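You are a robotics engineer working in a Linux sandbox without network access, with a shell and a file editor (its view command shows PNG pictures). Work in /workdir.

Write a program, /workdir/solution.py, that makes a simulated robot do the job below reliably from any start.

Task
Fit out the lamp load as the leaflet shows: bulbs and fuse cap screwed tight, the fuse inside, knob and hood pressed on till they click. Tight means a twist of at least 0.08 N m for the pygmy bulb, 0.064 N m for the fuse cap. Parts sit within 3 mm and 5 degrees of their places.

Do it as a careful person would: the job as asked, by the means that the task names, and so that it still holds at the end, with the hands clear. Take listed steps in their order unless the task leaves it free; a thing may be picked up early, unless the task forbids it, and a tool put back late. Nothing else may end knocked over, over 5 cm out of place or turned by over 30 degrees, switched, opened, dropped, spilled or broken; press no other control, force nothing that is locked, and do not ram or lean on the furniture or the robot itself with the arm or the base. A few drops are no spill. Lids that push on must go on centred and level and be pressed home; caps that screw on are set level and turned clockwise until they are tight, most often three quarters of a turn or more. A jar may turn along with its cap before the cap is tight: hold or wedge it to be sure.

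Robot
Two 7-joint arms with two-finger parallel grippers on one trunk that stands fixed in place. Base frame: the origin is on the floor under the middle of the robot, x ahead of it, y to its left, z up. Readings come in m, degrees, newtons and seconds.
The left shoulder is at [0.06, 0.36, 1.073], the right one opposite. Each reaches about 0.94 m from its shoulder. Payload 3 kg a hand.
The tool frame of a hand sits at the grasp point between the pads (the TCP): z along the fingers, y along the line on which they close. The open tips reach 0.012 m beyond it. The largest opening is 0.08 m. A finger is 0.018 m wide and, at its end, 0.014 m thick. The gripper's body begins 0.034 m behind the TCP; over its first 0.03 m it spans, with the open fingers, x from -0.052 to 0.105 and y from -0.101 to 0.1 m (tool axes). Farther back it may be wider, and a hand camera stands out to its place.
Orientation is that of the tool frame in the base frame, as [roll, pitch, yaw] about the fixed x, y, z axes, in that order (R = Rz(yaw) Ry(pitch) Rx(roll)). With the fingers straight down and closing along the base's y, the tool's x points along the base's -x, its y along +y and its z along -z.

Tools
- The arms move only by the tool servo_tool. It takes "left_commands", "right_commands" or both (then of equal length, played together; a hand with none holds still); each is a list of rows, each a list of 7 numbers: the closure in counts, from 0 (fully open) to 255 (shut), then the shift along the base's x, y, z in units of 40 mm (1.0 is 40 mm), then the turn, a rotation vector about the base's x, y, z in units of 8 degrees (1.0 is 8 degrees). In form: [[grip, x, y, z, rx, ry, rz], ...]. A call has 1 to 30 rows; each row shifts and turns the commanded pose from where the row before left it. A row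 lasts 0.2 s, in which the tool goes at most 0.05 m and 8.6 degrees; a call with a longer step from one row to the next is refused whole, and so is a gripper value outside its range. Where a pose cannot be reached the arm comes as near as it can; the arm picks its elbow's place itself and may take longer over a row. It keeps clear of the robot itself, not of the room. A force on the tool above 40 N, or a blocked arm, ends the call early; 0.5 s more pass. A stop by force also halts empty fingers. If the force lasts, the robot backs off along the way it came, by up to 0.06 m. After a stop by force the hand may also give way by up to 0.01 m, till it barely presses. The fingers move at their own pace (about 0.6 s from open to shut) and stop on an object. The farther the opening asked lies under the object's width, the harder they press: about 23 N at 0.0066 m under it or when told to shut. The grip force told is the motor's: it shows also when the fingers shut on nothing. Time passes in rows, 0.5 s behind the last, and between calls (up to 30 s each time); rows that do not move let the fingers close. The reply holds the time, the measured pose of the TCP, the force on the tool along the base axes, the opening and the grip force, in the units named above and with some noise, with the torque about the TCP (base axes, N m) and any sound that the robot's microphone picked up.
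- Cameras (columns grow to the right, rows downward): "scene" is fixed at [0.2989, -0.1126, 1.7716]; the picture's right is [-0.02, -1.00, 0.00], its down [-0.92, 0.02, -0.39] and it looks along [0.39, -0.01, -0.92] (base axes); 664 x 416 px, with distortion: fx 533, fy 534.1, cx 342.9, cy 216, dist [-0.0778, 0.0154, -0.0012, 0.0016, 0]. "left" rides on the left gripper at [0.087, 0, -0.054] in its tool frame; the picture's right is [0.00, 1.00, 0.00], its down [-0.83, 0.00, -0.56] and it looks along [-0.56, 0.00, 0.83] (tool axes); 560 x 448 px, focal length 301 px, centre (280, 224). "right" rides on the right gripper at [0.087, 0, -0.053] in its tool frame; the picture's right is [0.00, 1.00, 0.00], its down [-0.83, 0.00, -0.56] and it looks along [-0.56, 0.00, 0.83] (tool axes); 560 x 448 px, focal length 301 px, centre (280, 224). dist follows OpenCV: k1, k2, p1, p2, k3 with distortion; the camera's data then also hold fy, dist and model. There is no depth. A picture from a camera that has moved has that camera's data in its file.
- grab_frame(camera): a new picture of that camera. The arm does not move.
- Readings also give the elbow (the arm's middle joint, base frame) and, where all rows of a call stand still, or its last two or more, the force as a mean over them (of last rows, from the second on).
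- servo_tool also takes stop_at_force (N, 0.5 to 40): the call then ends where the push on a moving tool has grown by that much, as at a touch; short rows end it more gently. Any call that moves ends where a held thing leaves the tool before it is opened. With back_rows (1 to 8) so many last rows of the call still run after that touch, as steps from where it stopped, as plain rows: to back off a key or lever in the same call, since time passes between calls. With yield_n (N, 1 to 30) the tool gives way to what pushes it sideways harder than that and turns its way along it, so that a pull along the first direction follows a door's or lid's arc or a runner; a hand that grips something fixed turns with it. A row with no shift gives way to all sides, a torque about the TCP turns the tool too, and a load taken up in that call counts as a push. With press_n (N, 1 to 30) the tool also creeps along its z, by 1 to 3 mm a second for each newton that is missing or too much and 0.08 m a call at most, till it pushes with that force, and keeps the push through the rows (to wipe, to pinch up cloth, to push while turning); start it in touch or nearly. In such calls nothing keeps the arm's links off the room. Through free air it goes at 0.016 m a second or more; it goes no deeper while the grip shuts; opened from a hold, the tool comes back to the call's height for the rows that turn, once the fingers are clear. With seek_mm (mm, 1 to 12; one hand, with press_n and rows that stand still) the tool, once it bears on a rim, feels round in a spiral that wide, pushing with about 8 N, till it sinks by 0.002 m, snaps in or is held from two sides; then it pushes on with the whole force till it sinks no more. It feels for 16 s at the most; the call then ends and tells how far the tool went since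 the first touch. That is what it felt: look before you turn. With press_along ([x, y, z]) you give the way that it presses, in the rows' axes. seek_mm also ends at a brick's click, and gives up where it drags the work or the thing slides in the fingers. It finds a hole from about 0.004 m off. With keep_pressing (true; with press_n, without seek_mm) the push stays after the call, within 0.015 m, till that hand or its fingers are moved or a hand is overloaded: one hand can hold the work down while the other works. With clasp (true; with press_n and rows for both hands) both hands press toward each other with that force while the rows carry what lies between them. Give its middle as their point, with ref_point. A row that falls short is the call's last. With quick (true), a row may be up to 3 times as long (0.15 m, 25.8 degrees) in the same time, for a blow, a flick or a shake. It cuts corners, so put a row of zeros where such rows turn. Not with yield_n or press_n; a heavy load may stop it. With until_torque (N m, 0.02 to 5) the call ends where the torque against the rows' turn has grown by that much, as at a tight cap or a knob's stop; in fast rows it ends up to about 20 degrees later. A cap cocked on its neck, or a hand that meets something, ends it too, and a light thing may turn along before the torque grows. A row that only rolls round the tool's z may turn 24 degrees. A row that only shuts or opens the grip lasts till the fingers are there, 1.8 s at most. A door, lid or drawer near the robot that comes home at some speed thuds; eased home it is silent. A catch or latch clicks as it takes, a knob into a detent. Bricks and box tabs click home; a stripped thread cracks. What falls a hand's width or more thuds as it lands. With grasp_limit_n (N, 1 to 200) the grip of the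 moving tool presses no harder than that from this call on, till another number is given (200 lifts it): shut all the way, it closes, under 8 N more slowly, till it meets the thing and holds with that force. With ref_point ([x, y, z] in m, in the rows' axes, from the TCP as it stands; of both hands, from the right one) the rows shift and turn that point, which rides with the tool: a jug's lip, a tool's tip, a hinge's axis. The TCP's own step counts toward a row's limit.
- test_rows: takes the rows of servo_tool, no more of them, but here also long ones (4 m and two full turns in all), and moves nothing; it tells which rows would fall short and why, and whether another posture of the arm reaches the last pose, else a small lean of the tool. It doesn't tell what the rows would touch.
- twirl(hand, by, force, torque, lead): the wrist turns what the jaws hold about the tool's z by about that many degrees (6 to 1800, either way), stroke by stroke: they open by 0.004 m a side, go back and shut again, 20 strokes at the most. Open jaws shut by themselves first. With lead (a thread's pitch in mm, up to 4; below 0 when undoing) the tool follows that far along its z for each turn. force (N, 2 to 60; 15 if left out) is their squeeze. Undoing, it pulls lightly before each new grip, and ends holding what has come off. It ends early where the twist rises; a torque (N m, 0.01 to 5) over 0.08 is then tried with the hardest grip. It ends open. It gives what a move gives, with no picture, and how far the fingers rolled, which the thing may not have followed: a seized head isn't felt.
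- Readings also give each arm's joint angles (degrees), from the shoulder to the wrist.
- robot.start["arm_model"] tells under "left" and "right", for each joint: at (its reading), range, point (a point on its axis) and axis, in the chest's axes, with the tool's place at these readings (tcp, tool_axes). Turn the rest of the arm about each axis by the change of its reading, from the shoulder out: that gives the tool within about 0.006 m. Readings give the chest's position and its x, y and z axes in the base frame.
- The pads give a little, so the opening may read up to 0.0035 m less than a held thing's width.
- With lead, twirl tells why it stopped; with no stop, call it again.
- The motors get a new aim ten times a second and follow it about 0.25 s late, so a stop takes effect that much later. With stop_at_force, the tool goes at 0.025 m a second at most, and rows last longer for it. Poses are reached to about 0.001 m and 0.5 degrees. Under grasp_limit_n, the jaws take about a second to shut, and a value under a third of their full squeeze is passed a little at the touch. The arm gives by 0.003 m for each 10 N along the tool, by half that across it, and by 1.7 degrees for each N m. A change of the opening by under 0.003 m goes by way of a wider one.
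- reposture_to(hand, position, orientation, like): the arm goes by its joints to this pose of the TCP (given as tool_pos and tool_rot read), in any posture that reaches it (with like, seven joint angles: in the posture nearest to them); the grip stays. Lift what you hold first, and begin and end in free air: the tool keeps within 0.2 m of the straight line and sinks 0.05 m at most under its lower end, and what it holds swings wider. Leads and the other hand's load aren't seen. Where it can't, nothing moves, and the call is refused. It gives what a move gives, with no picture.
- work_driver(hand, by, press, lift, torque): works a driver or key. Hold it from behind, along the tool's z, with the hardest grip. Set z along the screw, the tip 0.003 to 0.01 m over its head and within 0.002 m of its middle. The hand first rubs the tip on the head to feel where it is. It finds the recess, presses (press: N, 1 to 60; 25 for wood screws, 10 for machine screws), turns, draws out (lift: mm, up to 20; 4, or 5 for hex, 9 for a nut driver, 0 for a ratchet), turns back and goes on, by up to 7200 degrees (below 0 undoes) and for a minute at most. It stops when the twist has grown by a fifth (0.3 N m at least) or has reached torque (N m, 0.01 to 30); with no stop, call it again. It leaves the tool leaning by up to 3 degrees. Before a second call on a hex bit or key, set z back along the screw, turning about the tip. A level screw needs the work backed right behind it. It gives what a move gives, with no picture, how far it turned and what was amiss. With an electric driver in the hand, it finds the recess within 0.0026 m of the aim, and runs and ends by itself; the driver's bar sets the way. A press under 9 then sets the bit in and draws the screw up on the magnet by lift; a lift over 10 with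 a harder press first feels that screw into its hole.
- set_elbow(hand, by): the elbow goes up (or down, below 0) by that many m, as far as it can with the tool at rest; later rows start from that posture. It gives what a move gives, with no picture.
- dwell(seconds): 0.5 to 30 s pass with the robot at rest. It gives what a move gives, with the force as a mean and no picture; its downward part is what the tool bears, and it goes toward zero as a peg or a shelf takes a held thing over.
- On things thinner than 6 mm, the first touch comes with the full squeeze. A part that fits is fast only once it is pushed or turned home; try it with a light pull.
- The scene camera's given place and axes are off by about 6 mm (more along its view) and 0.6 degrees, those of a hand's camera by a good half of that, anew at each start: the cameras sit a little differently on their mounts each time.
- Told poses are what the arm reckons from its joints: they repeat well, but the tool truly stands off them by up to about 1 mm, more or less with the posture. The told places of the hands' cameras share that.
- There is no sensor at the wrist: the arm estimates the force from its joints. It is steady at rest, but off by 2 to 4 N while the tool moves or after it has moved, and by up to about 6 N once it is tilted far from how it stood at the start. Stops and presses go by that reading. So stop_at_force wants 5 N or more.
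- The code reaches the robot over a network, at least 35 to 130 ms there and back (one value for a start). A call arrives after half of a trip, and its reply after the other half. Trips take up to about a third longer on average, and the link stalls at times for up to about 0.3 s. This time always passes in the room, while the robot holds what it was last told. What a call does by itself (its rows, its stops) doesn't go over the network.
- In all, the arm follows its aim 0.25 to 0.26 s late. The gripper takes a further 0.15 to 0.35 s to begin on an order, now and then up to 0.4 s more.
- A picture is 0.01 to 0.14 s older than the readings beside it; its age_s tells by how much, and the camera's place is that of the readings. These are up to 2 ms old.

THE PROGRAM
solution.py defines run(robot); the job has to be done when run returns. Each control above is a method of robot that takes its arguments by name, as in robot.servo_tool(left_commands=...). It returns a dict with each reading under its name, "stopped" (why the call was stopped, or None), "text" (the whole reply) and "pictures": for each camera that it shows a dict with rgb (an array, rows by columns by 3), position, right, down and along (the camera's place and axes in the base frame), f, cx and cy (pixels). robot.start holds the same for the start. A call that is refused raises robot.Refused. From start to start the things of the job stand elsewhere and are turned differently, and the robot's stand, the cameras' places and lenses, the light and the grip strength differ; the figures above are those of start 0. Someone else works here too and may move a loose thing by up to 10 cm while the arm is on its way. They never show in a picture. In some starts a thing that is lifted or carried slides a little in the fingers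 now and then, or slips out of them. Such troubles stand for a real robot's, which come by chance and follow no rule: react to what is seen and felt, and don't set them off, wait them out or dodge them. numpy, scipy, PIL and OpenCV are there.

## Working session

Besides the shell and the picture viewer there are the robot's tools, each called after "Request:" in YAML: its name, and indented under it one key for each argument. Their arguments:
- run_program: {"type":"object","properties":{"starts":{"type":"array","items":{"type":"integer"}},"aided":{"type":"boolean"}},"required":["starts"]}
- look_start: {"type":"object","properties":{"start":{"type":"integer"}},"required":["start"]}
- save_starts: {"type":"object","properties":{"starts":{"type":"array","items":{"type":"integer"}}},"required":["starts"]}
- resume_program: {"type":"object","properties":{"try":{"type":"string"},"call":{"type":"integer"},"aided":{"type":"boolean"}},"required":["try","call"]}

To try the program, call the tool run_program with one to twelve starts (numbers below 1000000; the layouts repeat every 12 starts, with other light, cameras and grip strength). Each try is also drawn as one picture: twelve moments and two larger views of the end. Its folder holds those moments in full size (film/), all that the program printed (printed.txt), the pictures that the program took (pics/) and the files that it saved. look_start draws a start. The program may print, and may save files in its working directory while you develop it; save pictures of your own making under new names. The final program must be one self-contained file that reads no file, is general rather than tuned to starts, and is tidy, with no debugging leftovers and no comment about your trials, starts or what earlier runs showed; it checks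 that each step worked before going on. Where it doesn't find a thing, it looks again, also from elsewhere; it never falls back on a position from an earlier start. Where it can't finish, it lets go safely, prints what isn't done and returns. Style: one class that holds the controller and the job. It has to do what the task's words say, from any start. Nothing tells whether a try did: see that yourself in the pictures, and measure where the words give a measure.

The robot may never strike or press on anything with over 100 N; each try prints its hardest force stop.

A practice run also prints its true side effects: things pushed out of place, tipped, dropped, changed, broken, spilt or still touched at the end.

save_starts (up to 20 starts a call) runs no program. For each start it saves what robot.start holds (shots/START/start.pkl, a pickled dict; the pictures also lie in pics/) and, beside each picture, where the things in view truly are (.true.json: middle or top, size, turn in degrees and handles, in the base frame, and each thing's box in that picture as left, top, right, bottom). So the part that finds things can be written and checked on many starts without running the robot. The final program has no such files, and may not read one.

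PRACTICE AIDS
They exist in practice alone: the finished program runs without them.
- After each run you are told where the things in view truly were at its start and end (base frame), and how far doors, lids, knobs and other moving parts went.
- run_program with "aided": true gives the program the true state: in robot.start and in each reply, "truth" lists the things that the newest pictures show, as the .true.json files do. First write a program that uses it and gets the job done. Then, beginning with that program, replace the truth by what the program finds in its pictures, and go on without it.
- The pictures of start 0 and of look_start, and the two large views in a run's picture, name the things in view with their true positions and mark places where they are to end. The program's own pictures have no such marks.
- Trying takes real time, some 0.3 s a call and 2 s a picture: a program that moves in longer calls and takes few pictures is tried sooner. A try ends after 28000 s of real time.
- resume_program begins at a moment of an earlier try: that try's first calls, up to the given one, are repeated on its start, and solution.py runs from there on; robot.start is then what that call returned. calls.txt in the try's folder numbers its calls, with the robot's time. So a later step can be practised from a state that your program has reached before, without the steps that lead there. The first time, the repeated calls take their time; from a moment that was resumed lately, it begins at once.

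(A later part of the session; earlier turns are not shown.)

```bash
cd /workdir/dev; cat src/d_job.py src/z_debug.py
```

```text
    def track_in_hand(self, part, view):
        """Follow a held part, which may have slid between the pads; False if it isn't seen."""
        pose, others = self.pose_of(part), self.screens(part)
        freedom = leeway(pose, (0.3, 0.5, 0.3), (0.5, 0.5, 0.5), view.tool)
        best = fit(part.model, pose, freedom, [view], others, self.mount, (3, 2, 2))
        if best.support < 0.6:
            stances = [frame(rotation=view.tool[:3, :3]) @ turn(y=pitch) @ part.local for pitch in range(-24, 25, 4)]
            spots = apply(view.tool, grid((-0.012, 0.012), (0, 0), (-0.012, 0.012), step=0.7 * MM))
            for guess in scan(part.model, stances, spots, [view], others, self.mount)[:4]:
                freedom = leeway(guess, (3, 0.5, 3), (1, 6, 1), view.tool)
                slid = fit(part.model, guess, freedom, [view], others, self.mount, (3, 2, 2))
                best = slid if slid.support > best.support + 0.08 else best
        if best.support > 0.35:
            self.put(part, best.pose, self.hand)
        return best.support > 0.35

    def height_in_seat(self, part, view, expected):
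        """How high a part's foot stands in its seat, or None if the part isn't seen there."""
        self.track(self.case, [view])
        others = self.screens(part)
        spots = self.seat_of(part, expected)[:3, 3] + grid((0, 0), (0, 0), (-6 * MM, 6 * MM), step=0.5 * MM)
        stance = frame(rotation=self.seat_of(part, 0)[:3, :3])
        pose = scan(part.model, [stance], spots, [view], others, self.mount)[0]
        best = fit(part.model, pose, leeway(pose, (0.3, 0.3, 3), (1, 1, 0.5)), [view], others, self.mount, (3, 2, 2))
        if best.support < 0.4:
            return None
        height = apply(inv(self.case.local), best.pose[:3, 3])[2]
        self.put(part, self.seat_of(part, height), self.case)
        return height

    # ------------------------------------------------------------ planning

    def awkwardness(self, tool):
        """How badly a pose suits the arm; infinite where the arm can't take it."""
        wrist = apply(tool, (0, 0, -0.207)) - self.shoulder
        along = wrist @ tool[:3, 2]
        stretch = np.hypot(along, norm(wrist - along * tool[:3, 2]) - 0.088)
        swing = wrist_heading(tool) - np.arctan2(wrist[1], wrist[0]) / DEG
        if stretch > REACH or not -198 < swing < 108:
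            return np.inf
        return abs(swing) / 150 + 30 * max(stretch - 0.69, 0)

    def crowding(self, tool, opening, points):
        """How cramped the hand is at a pose and on the way down to it; infinite where it would touch."""
        room = ROOMY
        for lift in (0, 0.012, 0.025):
            room = gap(hand_bodies(shift(z=lift) @ tool, opening), points, self.floor, room)
            if room < 1.3 * MM:
                return np.inf
        return ROOMY / room - 1

    def best_turn(self, part, pose, grasp, opening, points):
        """The best way round for a grasp on a part at some pose: (cost, spin about the part's axis)."""
        spins = (0, 180) if part is self.hood else range(0, 360, 10)
        middle = apply(pose, [part.model.middle])
        best = (np.inf, None)
        for cost, spin in sorted((self.awkwardness(pose @ turn(z=spin) @ grasp), spin) for spin in spins):
            if cost >= best[0]:
                break
            tool = pose @ turn(z=spin) @ grasp
            cost += self.crowding(tool, opening, points)
            cost += any(hidden(apply(tool, self.eye[:3, 3]), middle, *body)[0]
                        for body in self.screens(part) if body[0] is not CASE and body[0] is not RACK)
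            best = min(best, (cost, spin), key=lambda option: option[0])
        return best

    def best_stroke(self, part, grasp, points):
        """The widest free swing for screwing with a grasp: (cost, first spin, degrees)."""
        spins = np.arange(160, -50, -4)
        tools = [self.seat_of(part, part.home) @ turn(z=spin) @ grasp for spin in spins]
        costs = np.array([self.awkwardness(tool) for tool in tools])
        for k in np.flatnonzero(np.isfinite(costs)):
            costs[k] += self.crowding(tools[k], part.width + 7 * MM, points)
        return min((30 / count + 0.15 * costs[k:k + count + 1].max(), spins[k], 4 * count)
                   for count in range(5, 25) for k in range(len(spins) - count))

    def best_at_seat(self, part, grasp):
        points = self.obstacles(part)
        if part.pitch:
            return self.best_stroke(part, grasp, points)[:2]
        return self.best_turn(part, self.seat_of(part, part.home), grasp, part.width + 10 * MM, points)

    def grasps(self, part):
        """The grasps that may be used on a part, in its own frame, with their costs."""
        if part is self.hood:
            return [(abs(lean - 30) / 40 + aside / 0.04, shift(x=-aside, z=part.holds[0]) @ hand_down(0, lean))
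                    for lean in range(25, 51, 5) for aside in (0.015, 0.025, 0.035, 0.045, 0.055)]
        return [(abs(lean - 18) / 40 + rank / 3, shift(z=hold) @ hand_down(0, lean))
                for lean in range(10, 41, 5) for rank, hold in enumerate(part.holds)]

    def plan_pick(self, part):
        """The grasp that suits both where a part is and where it goes, with its spin."""
        points = self.obstacles()
        best = (np.inf, None, None)
        for cost, grasp in sorted(self.grasps(part), key=lambda option: option[0]):
            if cost >= best[0]:
                break
            here, spin = self.best_turn(part, self.pose_of(part), grasp, part.width + 14 * MM, points)
            if cost + here < best[0]:
                cost += here + self.best_at_seat(part, grasp)[0]
                best = min(best, (cost, grasp, spin), key=lambda option: option[0])
        if best[1] is None:
            raise RuntimeError(f'the {part.name} cannot be gripped where it is')
        return best[1:]

    # ------------------------------------------------------------ handling

    def holds(self, part):
        return abs(self.reply['left_grip_width'] - part.width) < 3.5 * MM and self.reply['left_grasp_force'] > 3

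    def forget(self, part):
        part.parent = part.local = None

    def rise(self, height=0.045):
        self.move(shift(z=height) @ self.aim, 0.012)

    def pick(self, part):
        """Grip a loose part, looking at it on the way down; leaves it in the hand if that worked."""
        grasp, spin = self.plan_pick(part)
        opening = part.width + 14 * MM

        def tool(lift=0.0):
            return shift(z=lift) @ self.pose_of(part) @ turn(z=spin) @ grasp

        if not self.travel(tool(0.045), opening):
            return
        views = [self.look()]
        if not self.track(part, views):
            return
        self.play(self.rows_to(tool(0.032), 0.007))
        if self.lower(tool(), 0.005, 8) < 2 * MM:
            self.play([self.row()])
            views.append(self.look())
            if self.track(part, views[1:]) and self.track(part, views):
                self.settle(tool())
                self.set_fingers(0, grasp_limit_n=part.squeeze)
                if self.holds(part):
                    held = inv(self.hand.local) @ self.pose_of(part) @ turn(z=spin)
                    part.parent, part.local = self.hand, shift(y=-held[1, 3]) @ held
                    return
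                self.set_fingers(opening)
        self.rise()

    def set_in(self, part):
        """Carry the held part over its seat, line it up by sight and lower it in."""
        grasp = inv(part.local)
        cost, spin = self.best_at_seat(part, grasp)
        if cost == np.inf:
            raise RuntimeError(f'the {part.name} cannot be brought to its seat')

        def tool(height):
            return self.seat_of(part, height) @ turn(z=spin) @ inv(part.local)

        arrived = self.travel(tool(part.clear + 12 * MM))
        for height in (part.clear + 4 * MM, part.mouth + 2.5 * MM, part.mouth + 2.5 * MM, part.mouth + 2.5 * MM):
            if not self.holds(part):
                return self.forget(part)
            view = self.look()
            if not (arrived and self.track_in_hand(part, view) and self.track(self.case, [view])):
                return
            slide = step_between(grasp, inv(part.local))
            if norm(slide[:3]) > 4 * MM or norm(slide[3:]) > 5 * DEG:
                return
            miss = step_between(self.seat_of(part, height), self.pose_of(part))
            if norm(miss[:2]) < 0.4 * MM and abs(miss[2]) < 2 * MM and height < part.mouth + 3 * MM:
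                break
            self.settle(tool(height))
        depth = part.rest if part.pitch or part is self.fuse else part.mouth - 5 * MM
        short = self.lower(tool(depth), 1.5 * MM, 7)
        if not self.holds(part):
            return self.forget(part)
        if short > 2.5 * MM:
            return self.rise(0.02)
        if part.pitch:
            self.swing(part, self.best_stroke(part, grasp, self.obstacles(part))[2], part.pitch)
        elif part is not self.fuse:
            self.press(tool(part.home))
        self.put(part, self.seat_of(part, apply(inv(self.case.local), self.pose_of(part)[:3, 3])[2]), self.case)
        self.set_fingers(part.width + 7 * MM)

    def swing(self, part, degrees, pitch, before=()):
        """Turn the hand clockwise about a part's seat, sinking with the thread; gives the twist at the end."""
        axis = frame(self.seat_of(part, 0)[:3, 3])
        end = shift(z=-pitch * degrees / 360) @ axis @ turn(z=-degrees) @ inv(axis) @ self.aim
        self.play([*before, *self.rows_to(end, 0.01)] + [self.row()] * 4)
        return self.reply['left_moment'][2]

    def screw(self, part):
        """Screw a part in, stroke by stroke, till it is down and the pads slip on it."""
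        points = self.obstacles(part)
        plans = [(cost + self.best_stroke(part, grasp, points)[0], k) for k, (cost, grasp) in enumerate(self.grasps(part))]
        grasp = self.grasps(part)[min(plans)[1]][1]
        cost, spin, degrees = self.best_stroke(part, grasp, points)
        if cost == np.inf:
            raise RuntimeError(f'there is no room to turn the {part.name}')
        height, opening = part.local[2, 3], part.width + 7 * MM
        sink = part.pitch * degrees / 360

        def tool(by=0):
            return self.seat_of(part, height) @ turn(z=spin - by) @ grasp

        change = step_between(self.aim, tool(degrees))
        if norm(change[:3]) > 2 * MM or norm(change[3:]) > 3 * DEG:
            self.rise(0.03)
            self.travel(shift(z=0.03) @ tool(), opening)
            self.lower(tool(), 0.005, 8)
        twists, firm, unseen = [], 0, 0
        for _ in range(int((part.rest - part.home) / sink * 1.5 + 720 / degrees)):
            self.opening = opening
            rows = [self.row()] + self.rows_to(tool(), 0.01)
            self.opening = 0
            twists.append(self.swing(part, degrees, part.pitch * (height > part.home), rows + [self.row()]))
            height, unseen = max(height - sink, part.home), unseen + degrees
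            stiff = twists[-1] - np.median(twists[:5]) > 0.09
            if stiff or unseen > 270:
                height, unseen = self.height_in_seat(part, self.look(), height), 0
                if height is None:
                    break
            firm = firm + 1 if stiff else 0
            if firm >= 2:
                part.done = height < part.home + 1.2 * MM
                break
        self.set_fingers(opening)
        self.rise()
        if not part.done:
            raise RuntimeError(f'the {part.name} does not screw tight')

    def press(self, goal):
        """Push down toward the goal and past it, till there is a click or the push is firm."""
        self.clicked = False
        self.play(self.rows_to(shift(z=2 * MM) @ goal, 1.5 * MM), stop_at_force=20)
        for _ in range(12):
            if self.clicked or self.push() > 24:
                break
            self.move(shift(z=-1.5 * MM) @ self.aim, 1.5 * MM)
        self.move(shift(z=max(self.push(), 0) * 0.2 * MM) @ self.aim)

    def check_seated(self, part):
        self.rise()
        height = self.height_in_seat(part, self.look(), part.home)
        part.done = height is not None and height < part.home + 1.5 * MM
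        if not part.done:
            raise RuntimeError(f'the {part.name} is not home')

    def assemble(self, part):
        """Take one part through to its place, going back a step whenever one fails."""
        for _ in range(16):
            if part.parent is self.hand:
                self.set_in(part)
            elif part.parent is self.case and part.pitch:
                self.screw(part)
            elif part.parent is self.case:
                self.check_seated(part)
            else:
                self.survey()
                if not self.is_located(part):
                    raise RuntimeError(f'the {part.name} was not found')
                self.pick(part)
            if part.done:
                return
        raise RuntimeError(f'the {part.name} could not be fitted')

    def withdraw(self):
        self.travel(shift(*self.shoulder + (0.5, -0.15, -0.03)) @ hand_down(0, 0), OPEN)

    def run(self):
        try:
            self.park_right_hand()
            self.survey(self.find_case())
            for seat in SOCKETS:
                bulb = min((bulb for bulb in self.bulbs if not bulb.done),
                           key=lambda bulb: self.pose_of(bulb)[0, 3] if self.is_located(bulb) else np.inf)
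                bulb.seat = seat
                self.assemble(bulb)
            for part in (self.fuse, self.cap, self.knob, self.hood):
                self.assemble(part)
        except (RuntimeError, self.robot.Refused) as trouble:
            print(f'Stopped: {trouble}. Not done:', ', '.join(part.name for part in self.parts if not part.done))
        self.withdraw()


def run(robot):
    LampLoadFitter(robot).run()


# ================================================================ DEBUG (dev only)
import time as _time, pickle as _pickle, copy as _copy, json as _json
_LOG = open('log.txt', 'w')
def _f(T): return '(%.1f %.1f %.1f) h%.1f t%.1f' % (*(T[:3, 3] * 1e3), heading(T), tilt(T))
def _log(*a): print(*a, file=_LOG, flush=True)
_NAMES = {'bulb': 'pygmy bulb', 'fuse': 'slim fuse', 'fuse cap': 'fuse cap', 'knob': 'cream knob', 'hood': 'amber hood', 'case': 'lamp load case', 'rack': 'bulb rack', 'leaflet': 'leaflet'}
class _Robot:
    def __init__(s, r): s.r = r; s.start = r.start; s.Refused = r.Refused; s.n = 0; s.truth = []; s.t = 0; s.job = None
    def __getattr__(s, name):
        def call(**kw):
            o = getattr(s.r, name)(**kw); s.n += 1
            if 'truth' in o and name == 'grab_frame': s.truth = o['truth']
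            if 'left_tool_pos' in o:
                s.t = o['t']
                extra = [l[:150] for l in o['text'].split('\n') if not l.startswith(('left', 'right', 'chest', 't:', 'stops so'))]
                _log('   #%d %.0fs %s%d' % (s.n, o['t'], name[:5], len(kw.get('left_commands', []))), {k: v for k, v in kw.items() if 'commands' not in k} or '',
                     '(%.1f %.1f %.1f)' % tuple(np.array(o['left_tool_pos']) * 1e3), '%.0f/%.0f' % (o['left_tool_rot'][1], o['left_tool_rot'][2] % 360 - 180), 'F', *o['left_contact_force'], 'Mz', o['left_moment'][2], 'w%.1f' % (o['left_grip_width'] * 1e3), o['left_grasp_force'], 'j4', o['left_joint angles'][3], extra or '')
            else: _log('   #%d %s' % (s.n, name))
            return o
        return call
_fits = []
_fit = fit
def fit(*a, **k):
    r = _fit(*a, **k); _fits.append(r); return r
class _Debug(LampLoadFitter):
    def truth(s, thing):
        c = [t for t in s.robot.truth if t['name'] == _NAMES[thing.name]]
        if not c: return ''
        if not s.is_located(thing): return 'TRUE ' + str([(t['centre'], t['tilt']) for t in c])
        m = apply(s.pose_of(thing), thing.model.middle)
        t = min(c, key=lambda t: norm(np.array(t['centre']) - m))
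        return 'err(%.1f %.1f %.1f) true yaw %s tilt %s' % (*((m - t['centre']) * 1e3), t['yaw'], t['tilt'])
    def save(s, tag):
        d = {k: v for k, v in s.__dict__.items() if k != 'robot'}
        d['reply'] = {k: v for k, v in d['reply'].items() if k != 'pictures'}
        ms = {id(v): k for k, v in globals().items() if k in ('CASE', 'RACK', 'BULB', 'FUSE', 'CAP', 'KNOB', 'HOOD', 'LEAFLET')}
        class P(_pickle.Pickler):
            def persistent_id(self, o): return ms.get(id(o))
        P(open('state_%03d.pkl' % s.robot.n, 'wb')).dump(d)
    def restore(s, path):
        class U(_pickle.Unpickler):
            def persistent_load(self, k): return globals()[k]
        s.__dict__.update(U(open(path, 'rb')).load())
def _wrap(name, step):
    orig = getattr(LampLoadFitter, name, None)
    if orig is None: return
    def f(s, *a, **k):
        thing = a[0] if a and hasattr(a[0], 'name') else None
        if step:
            _log('>> %s %s #%d %.0fs wall %.0f' % (name, thing.name if thing else '', s.robot.n, s.robot.t, _time.time() - _T0)); s.save(name)
        del _fits[:]; t0 = _time.time()
        r = orig(s, *a, **k)
        if not step:
            _log(' %s %s ->' % (name, thing.name if thing else ''), round(r * 1e3, 2) if isinstance(r, float) else (r if isinstance(r, (bool, np.bool_)) or r is None else ''), ' '.join('%.2f/%d' % (x.support, x.seen) for x in _fits[:7]),
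                 *([_f(s.pose_of(thing)) if s.is_located(thing) else 'LOST', ('inhand ' + _f(thing.local) if thing.parent is s.hand else ''), s.truth(thing)] if thing else []), 'cpu %.1f' % (_time.time() - t0) if _time.time() - t0 > 0.6 else '')
        return r
    setattr(_Debug, name, f)
for _n in ('find_case', 'survey', 'pick', 'set_in', 'screw', 'press', 'check_seated', 'withdraw', 'push_home', 'put_down', 'unscrew'): _wrap(_n, True)
for _n in ('track', 'search', 'track_in_hand', 'height_in_seat', 'plan_pick'): _wrap(_n, False)
_T0 = _time.time()
def run(robot):
    job = _Debug(_Robot(robot))
    HOOK
    job.run()
    _log('END %.0fs wall %.0f' % (job.robot.t, _time.time() - _T0), [p.done for p in job.parts])
    print('t %.0f wall %.0f calls %d' % (job.robot.t, _time.time() - _T0, job.robot.n))
```

Request:
run_program:
  starts: [0]
  aided: true

```text
start 0: the program ran to its end; ended at 427 s after 153 calls; force stops 0; side effects: none; picture: runs/011_start0/film.png
truly, at the start (base frame, m): slim fuse middle [0.837, 0.224, 0.76], turned -88.0 degrees; pygmy bulb middle [0.696, 0.217, 0.771], turned -88.0 degrees; pygmy bulb middle [0.743, 0.219, 0.771], turned -88.0 degrees; pygmy bulb middle [0.79, 0.221, 0.771], turned -88.0 degrees; fuse cap middle [0.681, 0.076, 0.753], turned -95.0 degrees; cream knob middle [0.687, -0.016, 0.749], turned -91.0 degrees; amber hood middle [0.751, -0.106, 0.78], turned 11.0 degrees; soldering iron middle [0.66, 0.5, 0.802], turned 0.0 degrees; iron cord middle [0.658, 0.429, 0.767]; iron rest middle [0.671, 0.5, 0.789], turned -90.0 degrees; bulb rack middle [0.766, 0.22, 0.748], turned -88.0 degrees
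truly, at the end (base frame, m): slim fuse middle [0.837, 0.224, 0.76], turned -88.0 degrees; pygmy bulb middle [0.817, 0.016, 0.816], turned 123.0 degrees; pygmy bulb middle [0.819, 0.104, 0.816], turned 132.0 degrees; pygmy bulb middle [0.79, 0.221, 0.771], turned -88.0 degrees; fuse cap middle [0.681, 0.076, 0.753], turned -95.0 degrees; cream knob middle [0.687, -0.016, 0.749], turned -91.0 degrees; amber hood middle [0.751, -0.106, 0.78], turned 11.0 degrees; bulb rack middle [0.766, 0.22, 0.748], turned -88.0 degrees; lamp load case middle [0.796, 0.061, 0.772], turned -91.0 degrees
truly, parts that move: top drawer unit drawer slides from 0 (shut) to 485 (open) mm: 0 at the start, 0 to 0 on the way, 0 at the end; temperature dial turns from 0 (shut) to 240 (open) degrees: 0 at the start, 0 to 0 on the way, 0 at the end; soldering station switch slides from 0 (shut) to 10 (open) mm: 0 at the start, 0 to 0 on the way, 0 at the end
Stopped: the bulb does not screw tight. Not done: bulb, bulb, fuse, fuse cap, knob, hood
t 427 wall 472 calls 153
```

```bash
cd /workdir/runs/011_start0; cut -c1-230 log.txt
```

```text
   #1 2s servo0  (511.4 280.5 1075.4) 0/0 F -0.2 1.5 -0.5 Mz -0.01 w79.9 0.1 j4 134.9 
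>> find_case  #1 2s wall 1
   #2 4s servo8  (636.5 59.5 1078.7) -5/0 F 1.9 0.4 -1.2 Mz 0.01 w79.9 0.1 j4 88.5 
   #3 grab_frame
   #4 7s servo7  (719.6 76.7 952.4) 0/35 F 0.5 0.5 -2.4 Mz 0.04 w79.9 0.1 j4 83.0 
   #5 grab_frame
   #6 9s servo10  (727.7 83.8 873.9) 22/-20 F 0.8 -1.2 0.3 Mz 0.1 w79.9 0.1 j4 102.9 
   #7 grab_frame
   #8 12s servo11  (797.8 117.9 894.2) 10/-90 F 2.5 0.7 0.2 Mz -0.01 w79.9 0.1 j4 65.4 
   #9 grab_frame
   #10 14s servo8  (707.7 39.7 985.5) 0/-50 F 0.9 0.7 -1.5 Mz 0.02 w79.9 0.0 j4 78.7 
   #11 grab_frame
>> survey  #11 14s wall 13
 track case -> True 0.92/2685 0.92/2685 (795.3 60.2 739.7) h0.0 t0.1  err(0.4 0.2 0.7) true yaw -90.0 tilt 0 
 track rack -> False  LOST  TRUE [([0.766, 0.22, 0.748], 0)] 
 search rack -> True 0.46/702 0.41/163 0.84/678 0.84/678 0.41/753 (766.7 220.6 739.6) h2.5 t0.1  err(0.7 0.6 -0.4) true yaw -88.0 tilt 0 cpu 11.5
 track hood -> False  LOST  TRUE [([0.751, -0.106, 0.78], 0)] 
 track leaflet -> False  LOST   
 track bulb -> False  LOST  TRUE [([0.696, 0.217, 0.771], 0), ([0.743, 0.219, 0.771], 0), ([0.79, 0.221, 0.771], 0)] 
 track bulb -> False  LOST  TRUE [([0.696, 0.217, 0.771], 0), ([0.743, 0.219, 0.771], 0), ([0.79, 0.221, 0.771], 0)] 
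 track bulb -> False  LOST  TRUE [([0.696, 0.217, 0.771], 0), ([0.743, 0.219, 0.771], 0), ([0.79, 0.221, 0.771], 0)] 
 track fuse -> False  LOST  TRUE [([0.837, 0.224, 0.76], 0)] 
 track fuse cap -> False  LOST  TRUE [([0.681, 0.076, 0.753], 0)] 
 track knob -> False  LOST  TRUE [([0.687, -0.016, 0.749], 0)] 
 search hood -> True 0.93/484 0.93/484 0.93/484 0.93/484 0.94/485 (751.3 -105.6 739.6) h11.1 t0.1  err(0.3 0.5 -0.4) true yaw 11.0 tilt 0 cpu 10.7
 search leaflet -> True 0.62/463 0.43/516 0.62/463 0.41/519 0.42/509 (805.1 -174.9 741.0) h-0.3 t0.2   cpu 1.4
 search bulb -> True 0.90/65 (696.7 217.6 743.7) h-0.0 t0.0  err(0.7 0.6 -0.4) true yaw -88.0 tilt 0 
 search bulb -> True 0.85/63 (743.7 219.7 743.7) h-0.1 t0.0  err(0.7 0.7 -0.3) true yaw -88.0 tilt 0 
 search bulb -> True 0.90/122 (790.3 221.5 743.9) h-0.0 t0.0  err(0.3 0.5 -0.1) true yaw -88.0 tilt 0 
 search fuse -> True 0.78/69 (837.3 223.7 743.7) h0.0 t0.0  err(0.3 -0.3 -0.6) true yaw -88.0 tilt 0 
 search fuse cap -> True 0.97/378 0.39/20 (681.7 75.9 739.5) h0.3 t0.0  err(0.7 -0.1 -0.1) true yaw -95.0 tilt 0 
 search knob -> True 0.91/306 0.40/303 0.36/8 0.46/10 0.65/14 (687.0 -15.3 739.8) h-0.3 t0.0  err(0.0 0.7 -0.5) true yaw -91.0 tilt 0 
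>> survey  #11 14s wall 38
   #12 42s servo9  (629.1 48.1 1065.6) -5/0 F 1.1 -0.5 -0.5 Mz 0.0 w79.9 0.0 j4 90.2 
   #13 grab_frame
 track case -> True 0.92/351 0.92/351 (795.8 60.1 739.5) h0.0 t0.0  err(0.8 0.1 0.5) true yaw -90.0 tilt 0 
 track rack -> True 0.97/157 0.97/157 (766.6 220.5 739.7) h2.5 t0.0  err(0.6 0.5 -0.3) true yaw -88.0 tilt 0 
 track hood -> True 0.92/120 0.92/120 (751.7 -105.5 739.4) h10.7 t0.1  err(0.7 0.6 -0.6) true yaw 11.0 tilt 0 
 track bulb -> True 0.86/26 0.86/26 (696.7 217.4 743.7) h-0.0 t0.0  err(0.7 0.5 -0.3) true yaw -88.0 tilt 0 
 track bulb -> True 0.86/25 0.86/25 (743.6 219.3 743.7) h-0.1 t0.0  err(0.6 0.3 -0.3) true yaw -88.0 tilt 0 
 track bulb -> True 0.82/25 0.82/25 (790.5 221.5 743.7) h-0.0 t0.0  err(0.5 0.5 -0.3) true yaw -88.0 tilt 0 
 track fuse -> True 0.42/9 0.50/9 (833.3 221.1 743.7) h0.1 t0.0  err(-3.7 -2.9 -0.6) true yaw -88.0 tilt 0 
 track fuse cap -> True 0.91/42 0.91/42 (681.5 75.8 739.7) h0.3 t0.0  err(0.5 -0.2 0.0) true yaw -95.0 tilt 0 
 track knob -> True 0.90/36 0.90/36 (687.0 -15.5 739.7) h-0.3 t0.0  err(0.0 0.5 -0.5) true yaw -91.0 tilt 0 
>> pick bulb #13 42s wall 51
 plan_pick bulb ->   (696.7 217.4 743.7) h-0.0 t0.0  err(0.7 0.5 -0.3) true yaw -88.0 tilt 0 cpu 0.6
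   #14 45s servo9  (696.6 217.6 832.8) 20/-10 F 3.3 0.2 0.4 Mz -0.12 w40.1 0.1 j4 116.6 
   #15 grab_frame
 track bulb -> True 0.93/85 0.93/85 (696.7 218.3 743.6) h0.1 t0.0  err(0.7 1.3 -0.5) true yaw -88.0 tilt 0 
   #16 46s servo2  (697.0 218.1 819.1) 20/-10 F 2.4 0.7 0.0 Mz -0.01 w40.1 0.1 j4 115.9 
   #17 48s servo7 {'stop_at_force': 8} (697.2 218.3 787.2) 20/-10 F -0.6 1.0 1.5 Mz -0.06 w40.1 0.1 j4 114.3 
   #18 49s servo1  (697.1 218.5 787.2) 20/-10 F -0.5 1.3 1.2 Mz -0.08 w40.1 0.0 j4 114.3 
   #19 grab_frame
 track bulb -> True 0.94/121 0.94/121 (696.3 217.8 743.8) h0.3 t0.0  err(0.3 0.8 -0.2) true yaw -88.0 tilt 0 
 track bulb -> True 0.91/208 0.92/209 (696.4 217.9 743.8) h0.9 t0.0  err(0.4 1.0 -0.2) true yaw -88.0 tilt 0 
   #20 50s servo2  (696.8 218.0 787.4) 20/-9 F -0.5 1.4 0.1 Mz -0.1 w40.1 0.1 j4 114.3 
   #21 51s servo2  (696.1 218.3 787.9) 20/-9 F -0.3 1.2 0.9 Mz -0.1 w40.1 0.1 j4 114.5 
   #22 53s servo1 {'grasp_limit_n': 12} (696.0 218.2 787.9) 20/-9 F -0.1 1.4 0.6 Mz -0.11 w25.2 11.0 j4 114.5 
>> set_in bulb #22 53s wall 60
   #23 56s servo15  (816.9 16.8 859.8) 20/22 F 1.4 0.0 0.7 Mz 0.05 w25.2 10.9 j4 54.0 
   #24 grab_frame
 track_in_hand bulb -> True 0.95/110 (816.8 16.8 815.4) h21.8 t0.2 inhand (14.8 -0.1 41.7) h-0.1 t159.9 err(-0.2 -0.1 -0.7) true yaw -57.0 tilt 0 
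 track case -> True 0.92/715 0.92/715 (795.7 60.5 739.1) h-0.1 t0.1  err(0.8 0.5 0.1) true yaw -90.0 tilt 0 
   #25 58s servo4  (816.6 16.7 851.5) 20/22 F 1.1 1.7 0.3 Mz 0.06 w25.2 10.6 j4 53.5 
   #26 59s servo2  (817.7 16.7 852.3) 20/22 F 1.1 0.1 0.0 Mz 0.06 w25.2 11.0 j4 52.1 
   #27 grab_frame
 track_in_hand bulb -> True 0.96/110 (817.7 16.8 808.1) h22.3 t0.3 inhand (14.8 -0.1 41.7) h-0.2 t159.9 err(-0.3 -0.4 0.1) true yaw -56.0 tilt 0 
 track case -> True 0.92/698 0.92/698 (795.6 60.3 739.4) h-0.0 t0.1  err(0.7 0.3 0.4) true yaw -90.0 tilt 0 
   #28 60s servo2  (817.8 15.6 851.4) 20/22 F 1.6 0.1 1.7 Mz 0.05 w25.2 10.9 j4 51.8 
   #29 61s servo2  (817.6 16.2 851.1) 20/22 F 2.2 2.1 -0.7 Mz -0.04 w25.2 11.3 j4 51.9 
   #30 grab_frame
 track_in_hand bulb -> True 0.90/111 (817.4 15.9 806.9) h21.8 t0.6 inhand (14.8 -0.1 41.7) h-0.2 t159.9 err(-0.4 0.0 -0.1) true yaw -57.0 tilt 0 
 track case -> True 0.91/699 0.91/699 (795.8 60.2 739.3) h-0.0 t0.1  err(0.9 0.2 0.3) true yaw -90.0 tilt 0 
   #31 62s servo2  (817.5 16.1 851.0) 20/22 F 1.9 1.7 -0.8 Mz -0.03 w25.2 10.8 j4 51.9 
   #32 63s servo2  (817.5 16.0 851.1) 20/22 F 0.9 1.2 -0.7 Mz -0.01 w25.2 10.4 j4 52.3 
   #33 grab_frame
 track_in_hand bulb -> True 0.95/111 (817.5 16.1 807.1) h21.9 t0.2 inhand (14.8 -0.1 41.7) h-0.2 t159.9 err(-0.5 -0.0 0.1) true yaw -57.0 tilt 0 
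 track case -> True 0.90/698 0.90/698 (795.7 60.3 739.6) h-0.0 t0.1  err(0.7 0.3 0.6) true yaw -90.0 tilt 0 
   #34 65s servo8 {'stop_at_force': 7} (817.1 15.9 840.3) 20/22 F 1.9 1.7 -0.1 Mz 0.01 w25.2 10.3 j4 52.0 ["stopped in row 8 (left hand): the force on the tool changed by as much as was asked; the commanded pose now lies on the ro
   #35 66s servo1 {'stop_at_force': 7} (817.1 15.9 840.2) 20/22 F 1.8 2.0 1.9 Mz -0.05 w25.2 10.8 j4 51.7 
   #36 70s servo17  (817.3 16.5 839.2) 20/-74 F 1.5 -0.7 2.4 Mz -0.08 w25.2 10.8 j4 51.3 
   #37 72s servo1  (817.4 16.7 837.7) 20/-74 F 0.4 -1.6 -1.1 Mz 0.12 w32.0 0.0 j4 51.4 
>> screw bulb #37 72s wall 86
   #38 80s servo30  (817.3 16.4 837.7) 20/-74 F 1.0 -0.4 3.7 Mz -0.08 w25.2 11.1 j4 50.8 
   #39 81s servo2  (817.3 16.4 837.7) 20/-74 F 1.2 -0.5 3.7 Mz -0.08 w25.2 11.4 j4 50.8 
   #40 89s servo30  (817.3 16.2 836.1) 20/-74 F 0.0 -1.2 2.8 Mz 0.15 w25.5 11.2 j4 50.8 
   #41 89s servo1  (817.3 16.2 836.1) 20/-74 F 0.1 -1.2 2.9 Mz 0.15 w25.5 11.1 j4 50.8 
   #42 grab_frame
 track case -> True 0.95/581 0.95/581 (795.7 60.0 739.6) h0.2 t0.1  err(0.6 0.0 0.6) true yaw -90.0 tilt 0 
 height_in_seat bulb -> 54.22 0.95/581 0.95/581 0.90/90 (817.5 16.1 793.9) h-89.8 t0.1  err(0.5 0.1 -0.2) true yaw 17.0 tilt 0 
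   #43 97s servo30  (817.3 16.5 835.4) 20/-73 F -0.2 -1.2 1.8 Mz -0.06 w25.2 10.9 j4 50.7 
   #44 98s servo2  (817.3 16.5 835.4) 20/-73 F -0.3 -1.6 2.1 Mz -0.06 w25.2 11.0 j4 50.7 
   #45 106s servo30  (817.3 16.4 834.0) 20/-74 F 0.1 0.4 3.4 Mz -0.02 w25.2 11.2 j4 50.1 
   #46 108s servo2  (817.3 16.4 834.0) 20/-74 F 0.0 0.5 3.5 Mz 0.0 w25.2 11.7 j4 50.1 
   #47 115s servo30  (817.2 16.3 832.3) 20/-73 F 0.0 0.6 3.1 Mz -0.02 w25.2 10.6 j4 50.4 
   #48 116s servo2  (817.2 16.3 832.3) 20/-73 F 0.1 0.6 3.3 Mz -0.03 w25.2 11.2 j4 50.4 
   #49 grab_frame
 track case -> True 0.95/600 0.95/600 (795.9 60.0 739.3) h0.2 t0.1  err(0.8 0.0 0.3) true yaw -90.0 tilt 0 
 height_in_seat bulb -> 51.93 0.95/600 0.95/600 0.84/88 (817.7 16.1 791.3) h-89.8 t0.1  err(0.7 0.1 -0.7) true yaw 89.0 tilt 0 
   #50 124s servo30  (817.4 16.2 831.1) 20/-73 F 0.9 -0.1 0.1 Mz 0.06 w25.5 10.8 j4 50.2 
   #51 125s servo2  (817.4 16.2 831.1) 20/-73 F 0.9 0.0 0.4 Mz 0.05 w25.5 10.5 j4 50.2 
   #52 133s servo30  (817.4 16.1 829.8) 20/-73 F 0.8 -0.5 3.1 Mz -0.01 w25.2 11.0 j4 50.1 
   #53 134s servo2  (817.4 16.1 829.7) 20/-73 F 0.2 -1.3 3.0 Mz 0.0 w25.2 10.3 j4 50.2 
   #54 142s servo30  (817.1 16.7 828.4) 20/-73 F 0.1 0.7 1.9 Mz 0.07 w25.2 11.1 j4 50.7 
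   #55 143s servo2  (817.1 16.7 828.4) 20/-73 F 0.8 0.4 2.4 Mz 0.07 w25.2 11.0 j4 50.7 
   #56 grab_frame
 track case -> True 0.96/608 0.96/608 (795.7 60.1 739.3) h0.1 t0.1  err(0.6 0.2 0.3) true yaw -90.0 tilt 0 
 height_in_seat bulb -> 49.68 0.96/608 0.96/608 0.83/90 (817.5 16.2 789.1) h-89.9 t0.1  err(0.5 0.2 0.0) true yaw 161.0 tilt 0 
   #57 150s servo30  (817.4 16.1 827.2) 20/-73 F 2.0 -2.3 2.2 Mz 0.0 w25.5 11.0 j4 50.5 
   #58 151s servo1  (817.4 16.1 827.2) 20/-73 F 2.1 -2.4 2.4 Mz 0.0 w25.5 11.4 j4 50.5 
   #59 159s servo30  (817.4 16.1 826.9) 20/-73 F 2.2 -1.9 -0.1 Mz 0.04 w25.5 12.1 j4 50.5 
   #60 160s servo2  (817.4 16.1 826.9) 20/-73 F 2.7 -2.2 -0.2 Mz -0.01 w25.5 11.8 j4 50.5 
   #61 168s servo30  (817.4 15.7 827.1) 20/-73 F 1.3 -3.4 1.1 Mz 0.06 w25.5 12.2 j4 50.0 
   #62 169s servo2  (817.4 15.7 827.1) 20/-73 F 1.2 -3.2 0.9 Mz 0.02 w25.5 12.0 j4 50.0 
   #63 grab_frame
 track case -> True 0.96/594 0.96/594 (795.9 59.8 739.4) h0.0 t0.1  err(0.8 -0.1 0.4) true yaw -90.0 tilt 0 
 height_in_seat bulb -> 49.48 0.96/594 0.96/594 0.91/96 (817.6 15.9 788.9) h-90.0 t0.1  err(0.5 -0.1 -0.1) true yaw 123.0 tilt 0 
   #64 177s servo30  (817.0 16.7 825.8) 20/-73 F -0.5 -1.2 0.9 Mz -0.05 w25.5 11.4 j4 51.0 
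   #65 178s servo1  (817.0 16.7 825.8) 20/-73 F -0.4 -1.7 0.7 Mz -0.06 w25.5 11.2 j4 51.0 
   #66 185s servo30  (817.1 16.1 825.6) 20/-73 F 1.0 -1.1 0.1 Mz 0.11 w25.5 12.0 j4 50.4 
   #67 186s servo2  (817.1 16.1 825.6) 20/-73 F 1.1 -0.9 -0.1 Mz 0.1 w25.5 12.2 j4 50.4 
   #68 grab_frame
 track case -> True 0.96/594 0.96/594 (796.0 60.0 739.5) h-0.1 t0.1  err(0.9 0.0 0.5) true yaw -90.0 tilt 0 
 height_in_seat bulb -> 49.45 0.96/594 0.96/594 0.93/101 (817.6 16.0 789.0) h-90.1 t0.1  err(0.6 0.0 -0.0) true yaw 123.0 tilt 0 
   #69 194s servo30  (817.2 16.2 824.4) 20/-73 F 1.1 0.7 3.1 Mz 0.1 w25.5 12.2 j4 50.5 
   #70 195s servo1  (817.2 16.2 824.4) 20/-73 F 0.9 0.8 3.2 Mz 0.09 w25.5 11.9 j4 50.5 
   #71 grab_frame
 track case -> True 0.95/593 0.95/593 (795.9 60.0 739.3) h-0.1 t0.1  err(0.8 -0.0 0.3) true yaw -90.0 tilt 0 
 height_in_seat bulb -> 49.35 0.95/593 0.95/593 0.94/102 (817.5 16.0 788.8) h-90.1 t0.1  err(0.5 -0.0 -0.3) true yaw 123.0 tilt 0 
   #72 197s servo1  (817.3 16.8 824.0) 20/-73 F 1.5 1.1 -0.2 Mz 0.05 w32.6 0.1 j4 50.8 
   #73 198s servo5  (817.2 15.9 868.7) 20/-73 F 1.3 2.8 -0.2 Mz -0.01 w32.6 0.1 j4 52.9 
>> survey  #73 198s wall 237
   #74 201s servo12  (629.5 48.5 1056.6) -5/1 F 0.4 1.0 -0.9 Mz 0.12 w79.6 0.0 j4 90.9 
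   #75 grab_frame
 track case -> True 0.94/341 0.94/341 (796.1 60.0 739.5) h-0.2 t0.0  err(1.1 0.0 0.5) true yaw -90.0 tilt 0 
 track rack -> True 0.96/171 0.96/171 (766.7 220.5 739.7) h2.5 t0.0  err(0.7 0.5 -0.3) true yaw -88.0 tilt 0 
 track hood -> True 0.90/123 0.90/123 (751.7 -105.6 739.4) h10.7 t0.1  err(0.7 0.5 -0.6) true yaw 11.0 tilt 0 
 track bulb -> True 0.89/25 0.89/25 (743.9 219.6 743.7) h-0.1 t0.0  err(0.9 0.6 -0.3) true yaw -88.0 tilt 0 
 track bulb -> True 0.86/25 0.86/25 (790.7 221.7 743.7) h-0.1 t0.0  err(0.7 0.7 -0.3) true yaw -88.0 tilt 0 
 track fuse -> True 0.46/10 0.46/10 (834.6 219.2 743.7) h0.0 t0.0  err(-2.4 -4.8 -0.6) true yaw -88.0 tilt 0 
 track fuse cap -> True 0.91/43 0.91/43 (681.7 75.7 739.7) h0.2 t0.0  err(0.7 -0.3 0.0) true yaw -95.0 tilt 0 
 track knob -> True 0.87/38 0.87/38 (687.2 -15.5 739.7) h-0.3 t0.0  err(0.2 0.5 -0.5) true yaw -91.0 tilt 0 
>> pick bulb #75 201s wall 240
 plan_pick bulb ->   (743.9 219.6 743.7) h-0.1 t0.0  err(0.9 0.6 -0.3) true yaw -88.0 tilt 0 cpu 1.0
   #76 205s servo9  (744.4 220.2 823.5) 20/-9 F 1.5 0.3 -0.9 Mz 0.03 w39.8 0.1 j4 105.7 
   #77 grab_frame
 track bulb -> True 0.95/92 0.95/92 (743.6 220.0 743.8) h0.0 t0.0  err(0.6 1.0 -0.3) true yaw -88.0 tilt 0 
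   #78 206s servo2  (744.5 220.4 810.6) 20/-9 F 2.7 0.3 0.2 Mz 0.03 w39.8 0.1 j4 105.0 
   #79 208s servo7 {'stop_at_force': 8} (744.5 220.1 778.9) 20/-9 F 2.5 0.5 0.3 Mz 0.04 w39.8 0.1 j4 103.3 
   #80 208s servo1  (744.5 220.3 778.9) 20/-9 F 2.2 0.0 0.0 Mz 0.05 w39.8 0.1 j4 103.4 
   #81 grab_frame
 track bulb -> True 0.91/132 0.92/132 (743.8 219.8 743.5) h0.0 t0.0  err(0.8 0.8 -0.6) true yaw -88.0 tilt 0 
 track bulb -> True 0.94/222 0.94/223 (743.9 219.8 743.5) h-0.1 t0.0  err(0.9 0.8 -0.5) true yaw -88.0 tilt 0 
   #82 210s servo2  (744.5 220.3 778.9) 20/-9 F 2.2 0.0 0.0 Mz 0.05 w39.8 0.1 j4 103.4 
   #83 211s servo4  (744.2 219.7 786.8) 20/-10 F 1.0 1.2 -1.0 Mz -0.03 w39.8 0.0 j4 103.8 
   #84 212s servo1 {'grasp_limit_n': 12} (744.2 219.5 786.9) 20/-10 F 1.2 2.4 -0.8 Mz -0.03 w25.2 11.4 j4 103.9 
>> set_in bulb #84 212s wall 252
   #85 215s servo11  (818.6 103.6 859.8) 20/30 F 0.7 1.3 1.0 Mz 0.0 w25.2 10.8 j4 69.2 
   #86 grab_frame
 track_in_hand bulb -> True 0.97/112 (818.0 103.5 816.6) h29.6 t0.1 inhand (15.2 0.2 40.5) h-0.0 t160.0 err(0.0 0.5 -0.5) true yaw -48.0 tilt 0 
 track case -> True 0.90/644 0.90/644 (795.8 60.5 739.3) h-0.3 t0.1  err(0.8 0.6 0.3) true yaw -90.0 tilt 0 
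   #87 217s servo4  (818.4 104.2 850.9) 20/30 F 1.9 1.7 0.7 Mz 0.01 w25.2 10.9 j4 69.0 
   #88 218s servo2  (818.5 104.1 851.1) 20/30 F 1.7 1.4 0.6 Mz 0.02 w25.2 10.9 j4 69.0 
   #89 grab_frame
 track_in_hand bulb -> True 0.95/112 (817.8 103.4 807.9) h29.6 t0.1 inhand (15.3 0.2 40.3) h-0.0 t159.9 err(-0.2 0.4 -0.1) true yaw -48.0 tilt 0 
 track case -> True 0.90/618 0.90/618 (795.8 60.1 739.2) h-0.3 t0.2  err(0.9 0.2 0.2) true yaw -90.0 tilt 0 
   #90 219s servo2  (818.5 104.1 849.9) 20/30 F 2.3 0.6 0.1 Mz 0.04 w25.2 10.8 j4 69.0 
   #91 220s servo2  (818.5 104.1 850.0) 20/30 F 2.8 0.9 0.1 Mz 0.05 w25.2 11.4 j4 69.0 
   #92 grab_frame
 track_in_hand bulb -> True 0.94/112 (817.8 103.6 807.1) h29.6 t0.0 inhand (15.4 0.2 40.3) h-0.0 t159.9 err(-0.1 0.6 0.0) true yaw -48.0 tilt 0 
 track case -> True 0.88/619 0.88/619 (795.9 60.3 739.3) h-0.3 t0.2  err(1.0 0.4 0.3) true yaw -90.0 tilt 0 
   #93 221s servo2  (818.4 104.9 850.1) 20/30 F 2.9 0.3 0.5 Mz 0.09 w25.2 10.8 j4 69.1 
   #94 222s servo2  (819.2 104.5 849.4) 19/30 F 3.5 1.7 -0.1 Mz 0.08 w25.2 11.3 j4 68.3 
   #95 grab_frame
 track_in_hand bulb -> True 0.92/112 (817.8 103.7 806.1) h30.1 t0.7 inhand (15.4 0.1 40.3) h-0.1 t160.0 err(-0.0 -0.1 0.1) true yaw -47.0 tilt 1 
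 track case -> True 0.88/621 0.88/621 (795.7 60.3 739.3) h-0.3 t0.2  err(0.8 0.3 0.3) true yaw -90.0 tilt 0 
   #96 223s servo2  (819.2 104.5 849.5) 19/30 F 3.9 1.3 -0.4 Mz 0.1 w25.2 11.5 j4 68.3 
   #97 224s servo2  (818.7 104.5 850.0) 20/30 F 2.3 -0.6 -1.0 Mz 0.13 w25.2 10.6 j4 68.5 
   #98 226s servo8 {'stop_at_force': 7} (818.0 104.6 839.1) 20/30 F -0.4 -1.1 -0.2 Mz 0.13 w25.2 10.7 j4 68.2 
   #99 230s servo17  (817.5 103.5 838.2) 20/-67 F 6.6 1.0 1.0 Mz 0.02 w25.2 11.1 j4 68.8 
   #100 232s servo1  (817.5 103.4 838.3) 20/-66 F 2.2 0.1 -0.3 Mz 0.06 w32.0 0.1 j4 68.8 
>> screw bulb #100 232s wall 277
   #101 240s servo30  (817.2 104.7 838.1) 20/-66 F 0.3 -2.1 1.9 Mz -0.01 w25.2 11.0 j4 69.1 
   #102 241s servo2  (817.2 104.7 838.1) 20/-66 F 0.4 -2.0 1.7 Mz -0.01 w25.2 10.6 j4 69.1 
   #103 249s servo30  (817.3 104.2 837.3) 20/-66 F 2.2 1.5 -0.3 Mz -0.03 w25.5 11.1 j4 69.3 
   #104 250s servo2  (817.3 104.2 837.3) 20/-66 F 2.2 1.5 -0.3 Mz -0.04 w25.5 11.0 j4 69.3 
   #105 258s servo30  (817.3 104.8 835.7) 20/-66 F 2.4 -0.5 2.0 Mz -0.04 w25.2 10.7 j4 69.1 
   #106 259s servo2  (817.3 104.8 835.7) 20/-66 F 3.0 0.0 1.9 Mz -0.03 w25.2 10.7 j4 69.2 
   #107 grab_frame
 track case -> True 0.84/591 0.84/591 (795.9 59.8 739.3) h-0.0 t0.1  err(0.9 -0.2 0.3) true yaw -90.0 tilt 0 
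 height_in_seat bulb -> 53.34 0.84/591 0.84/591 0.88/83 (817.6 103.8 792.6) h-90.0 t0.1  err(0.6 -0.1 -0.5) true yaw -70.0 tilt 0 
   #108 267s servo30  (817.3 104.5 834.4) 20/-66 F -1.0 -2.2 2.5 Mz 0.04 w25.2 10.7 j4 69.1 
   #109 268s servo2  (817.3 104.6 834.4) 20/-66 F -0.9 -2.1 2.7 Mz 0.07 w25.2 11.2 j4 69.2 
   #110 grab_frame
 track case -> True 0.82/586 0.82/586 (795.9 59.9 739.2) h-0.0 t0.1  err(0.9 -0.0 0.2) true yaw -90.0 tilt 0 
 height_in_seat bulb -> 52.58 0.82/586 0.82/586 0.85/83 (817.7 104.0 791.7) h-90.0 t0.1  err(0.7 0.0 -0.3) true yaw -166.0 tilt 0 
   #111 276s servo30  (817.2 104.5 832.2) 20/-66 F -0.3 -0.3 -1.3 Mz 0.0 w25.2 11.0 j4 69.0 
   #112 276s servo1  (817.2 104.5 832.2) 20/-66 F -0.2 -0.3 -1.3 Mz 0.0 w25.2 11.0 j4 69.0 
   #113 284s servo30  (817.2 104.6 831.5) 20/-66 F -0.1 -1.2 0.2 Mz 0.0 w25.5 11.4 j4 69.0 
   #114 285s servo2  (817.2 104.6 831.5) 20/-66 F 0.2 -1.3 0.5 Mz -0.02 w25.5 10.9 j4 69.0 
   #115 293s servo30  (817.1 104.1 830.4) 20/-66 F -0.5 0.2 2.1 Mz 0.03 w25.2 11.0 j4 68.8 
   #116 294s servo2  (817.2 104.1 830.4) 20/-66 F -0.7 0.5 2.0 Mz 0.02 w25.2 11.2 j4 68.8 
   #117 grab_frame
 track case -> True 0.82/580 0.82/580 (795.9 59.9 739.3) h0.0 t0.1  err(0.9 -0.1 0.3) true yaw -90.0 tilt 0 
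 height_in_seat bulb -> 50.39 0.82/580 0.82/580 0.79/87 (817.6 104.0 789.6) h-90.0 t0.1  err(0.6 0.0 -0.4) true yaw -93.0 tilt 0 
   #118 302s servo30  (817.2 104.5 829.0) 20/-66 F 1.8 1.5 3.4 Mz -0.02 w25.2 11.9 j4 68.9 
   #119 303s servo2  (817.2 104.5 829.0) 20/-66 F 1.8 1.3 3.4 Mz 0.0 w25.2 11.3 j4 68.9 
   #120 311s servo30  (817.1 104.7 827.6) 20/-66 F 2.1 0.1 1.2 Mz -0.02 w25.5 11.3 j4 68.9 
   #121 312s servo2  (817.1 104.7 827.6) 20/-66 F 2.2 0.2 1.2 Mz -0.01 w25.5 11.1 j4 68.9 
   #122 320s servo30  (817.1 105.0 827.2) 20/-66 F 2.1 1.0 0.0 Mz 0.0 w25.5 12.4 j4 69.2 
   #123 321s servo2  (817.1 105.0 827.2) 20/-66 F 1.7 0.6 -0.3 Mz -0.02 w25.5 12.4 j4 69.2 
   #124 grab_frame
 track case -> True 0.77/579 0.77/579 (795.8 59.7 739.3) h-0.1 t0.1  err(0.8 -0.3 0.3) true yaw -90.0 tilt 0 
 height_in_seat bulb -> 49.28 0.77/579 0.77/579 0.90/105 (817.7 103.7 788.5) h-90.1 t0.1  err(0.7 -0.2 -0.6) true yaw 132.0 tilt 0 
   #125 329s servo30  (817.3 105.0 826.1) 20/-66 F 1.1 5.0 3.0 Mz 0.03 w25.5 12.2 j4 69.1 
   #126 330s servo1  (817.3 105.1 826.1) 20/-66 F 3.2 2.7 2.7 Mz -0.01 w25.5 12.0 j4 69.2 
   #127 337s servo30  (817.4 104.9 826.0) 20/-66 F 1.2 3.5 0.3 Mz 0.12 w25.5 12.6 j4 69.3 
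   #128 338s servo2  (817.4 104.9 826.0) 20/-66 F 1.4 3.2 0.2 Mz 0.07 w25.5 12.4 j4 69.2 
   #129 346s servo30  (817.5 105.0 825.9) 20/-66 F 1.7 2.5 0.6 Mz 0.1 w25.5 12.2 j4 69.3 
   #130 347s servo2  (817.5 105.0 825.9) 20/-66 F 1.9 1.3 -0.3 Mz 0.06 w25.5 12.2 j4 69.3 
   #131 grab_frame
 track case -> True 0.75/579 0.75/579 (796.2 59.8 739.4) h-0.2 t0.1  err(1.1 -0.1 0.4) true yaw -90.0 tilt 0 
 height_in_seat bulb -> 49.3 0.75/579 0.75/579 0.93/106 (818.1 103.8 788.6) h-90.2 t0.1  err(0.1 -0.1 -0.4) true yaw 132.0 tilt 0 
   #132 356s servo30  (817.5 105.1 824.7) 20/-66 F -0.4 3.7 0.4 Mz 0.01 w25.5 12.4 j4 68.8 
   #133 356s servo1  (817.5 105.1 824.7) 20/-66 F -0.3 3.8 0.6 Mz -0.02 w25.5 11.9 j4 68.8 
   #134 364s servo30  (817.6 104.9 824.6) 20/-66 F 2.0 2.4 -2.0 Mz 0.04 w25.5 11.9 j4 68.6 
   #135 365s servo2  (817.6 104.9 824.6) 20/-66 F 1.8 2.1 -2.0 Mz 0.01 w25.5 11.7 j4 68.6 
   #136 373s servo30  (817.8 104.9 824.7) 20/-66 F 5.2 1.4 0.8 Mz 0.07 w25.5 11.5 j4 68.9 
   #137 374s servo2  (817.8 104.9 824.7) 20/-66 F 5.6 1.7 0.6 Mz 0.01 w25.5 12.1 j4 68.9 
   #138 grab_frame
 track case -> True 0.77/580 0.77/580 (796.1 60.3 739.4) h-0.4 t0.1  err(0.1 0.3 0.4) true yaw -90.0 tilt 0 
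 height_in_seat bulb -> 49.32 0.77/580 0.77/580 0.90/111 (818.2 104.2 788.7) h-90.4 t0.1  err(0.2 0.3 -0.4) true yaw 132.0 tilt 0 
   #139 382s servo30  (817.5 105.6 823.4) 20/-66 F 4.3 1.4 2.1 Mz 0.0 w25.5 12.1 j4 69.0 
   #140 383s servo1  (817.5 105.6 823.4) 20/-66 F 4.8 1.5 2.5 Mz -0.04 w25.5 12.6 j4 69.0 
   #141 391s servo30  (817.9 105.1 823.4) 20/-66 F 2.9 2.8 0.5 Mz 0.18 w25.5 11.8 j4 68.6 
   #142 392s servo2  (817.9 105.1 823.4) 20/-66 F 3.5 2.5 0.6 Mz 0.12 w25.5 11.5 j4 68.6 
   #143 grab_frame
 track case -> True 0.72/580 0.72/580 (796.4 60.3 739.5) h-0.4 t0.1  err(0.4 0.3 0.5) true yaw -90.0 tilt 0 
 height_in_seat bulb -> 49.25 0.72/580 0.72/580 0.94/112 (818.5 104.2 788.6) h-90.4 t0.1  err(0.5 0.2 -0.4) true yaw 132.0 tilt 0 
   #144 401s servo30  (817.9 105.2 822.4) 20/-66 F 3.0 3.8 0.9 Mz 0.08 w25.5 12.1 j4 68.7 
   #145 402s servo2  (817.9 105.2 822.4) 20/-66 F 4.0 2.8 0.8 Mz 0.06 w25.5 12.2 j4 68.7 
   #146 411s servo30  (817.8 105.6 822.5) 20/-66 F 3.5 2.7 0.7 Mz 0.04 w25.5 12.1 j4 69.0 
   #147 412s servo2  (817.8 105.6 822.5) 20/-66 F 4.6 3.0 0.3 Mz -0.03 w25.5 12.0 j4 69.0 
   #148 421s servo30  (818.3 105.3 822.5) 20/-66 F 5.3 2.9 -0.9 Mz 0.02 w25.5 12.2 j4 68.8 
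   #149 422s servo2  (818.3 105.3 822.5) 20/-66 F 5.0 3.0 -1.2 Mz -0.01 w25.5 12.5 j4 68.7 
   #150 grab_frame
 track case -> True 0.81/581 0.81/581 (796.3 60.9 739.3) h-0.8 t0.2  err(0.4 -0.1 0.3) true yaw -91.0 tilt 0 
 height_in_seat bulb -> 49.25 0.81/581 0.81/581 0.90/101 (818.9 104.6 788.6) h-90.8 t0.2  err(-0.0 0.5 -0.5) true yaw 131.0 tilt 0 
   #151 423s servo1  (817.1 104.1 821.4) 20/-66 F -0.4 -0.5 -1.1 Mz 0.04 w32.6 0.1 j4 69.0 
   #152 424s servo5  (817.0 104.5 866.9) 20/-66 F 1.6 1.3 0.8 Mz -0.01 w32.6 0.0 j4 70.7 
>> withdraw  #152 424s wall 470
   #153 427s servo11  (559.0 210.8 1032.3) 0/1 F 0.5 0.6 1.7 Mz 0.05 w79.6 0.0 j4 127.1 
END 427s wall 472 [np.True_, False, False, False, False, False, False]
```

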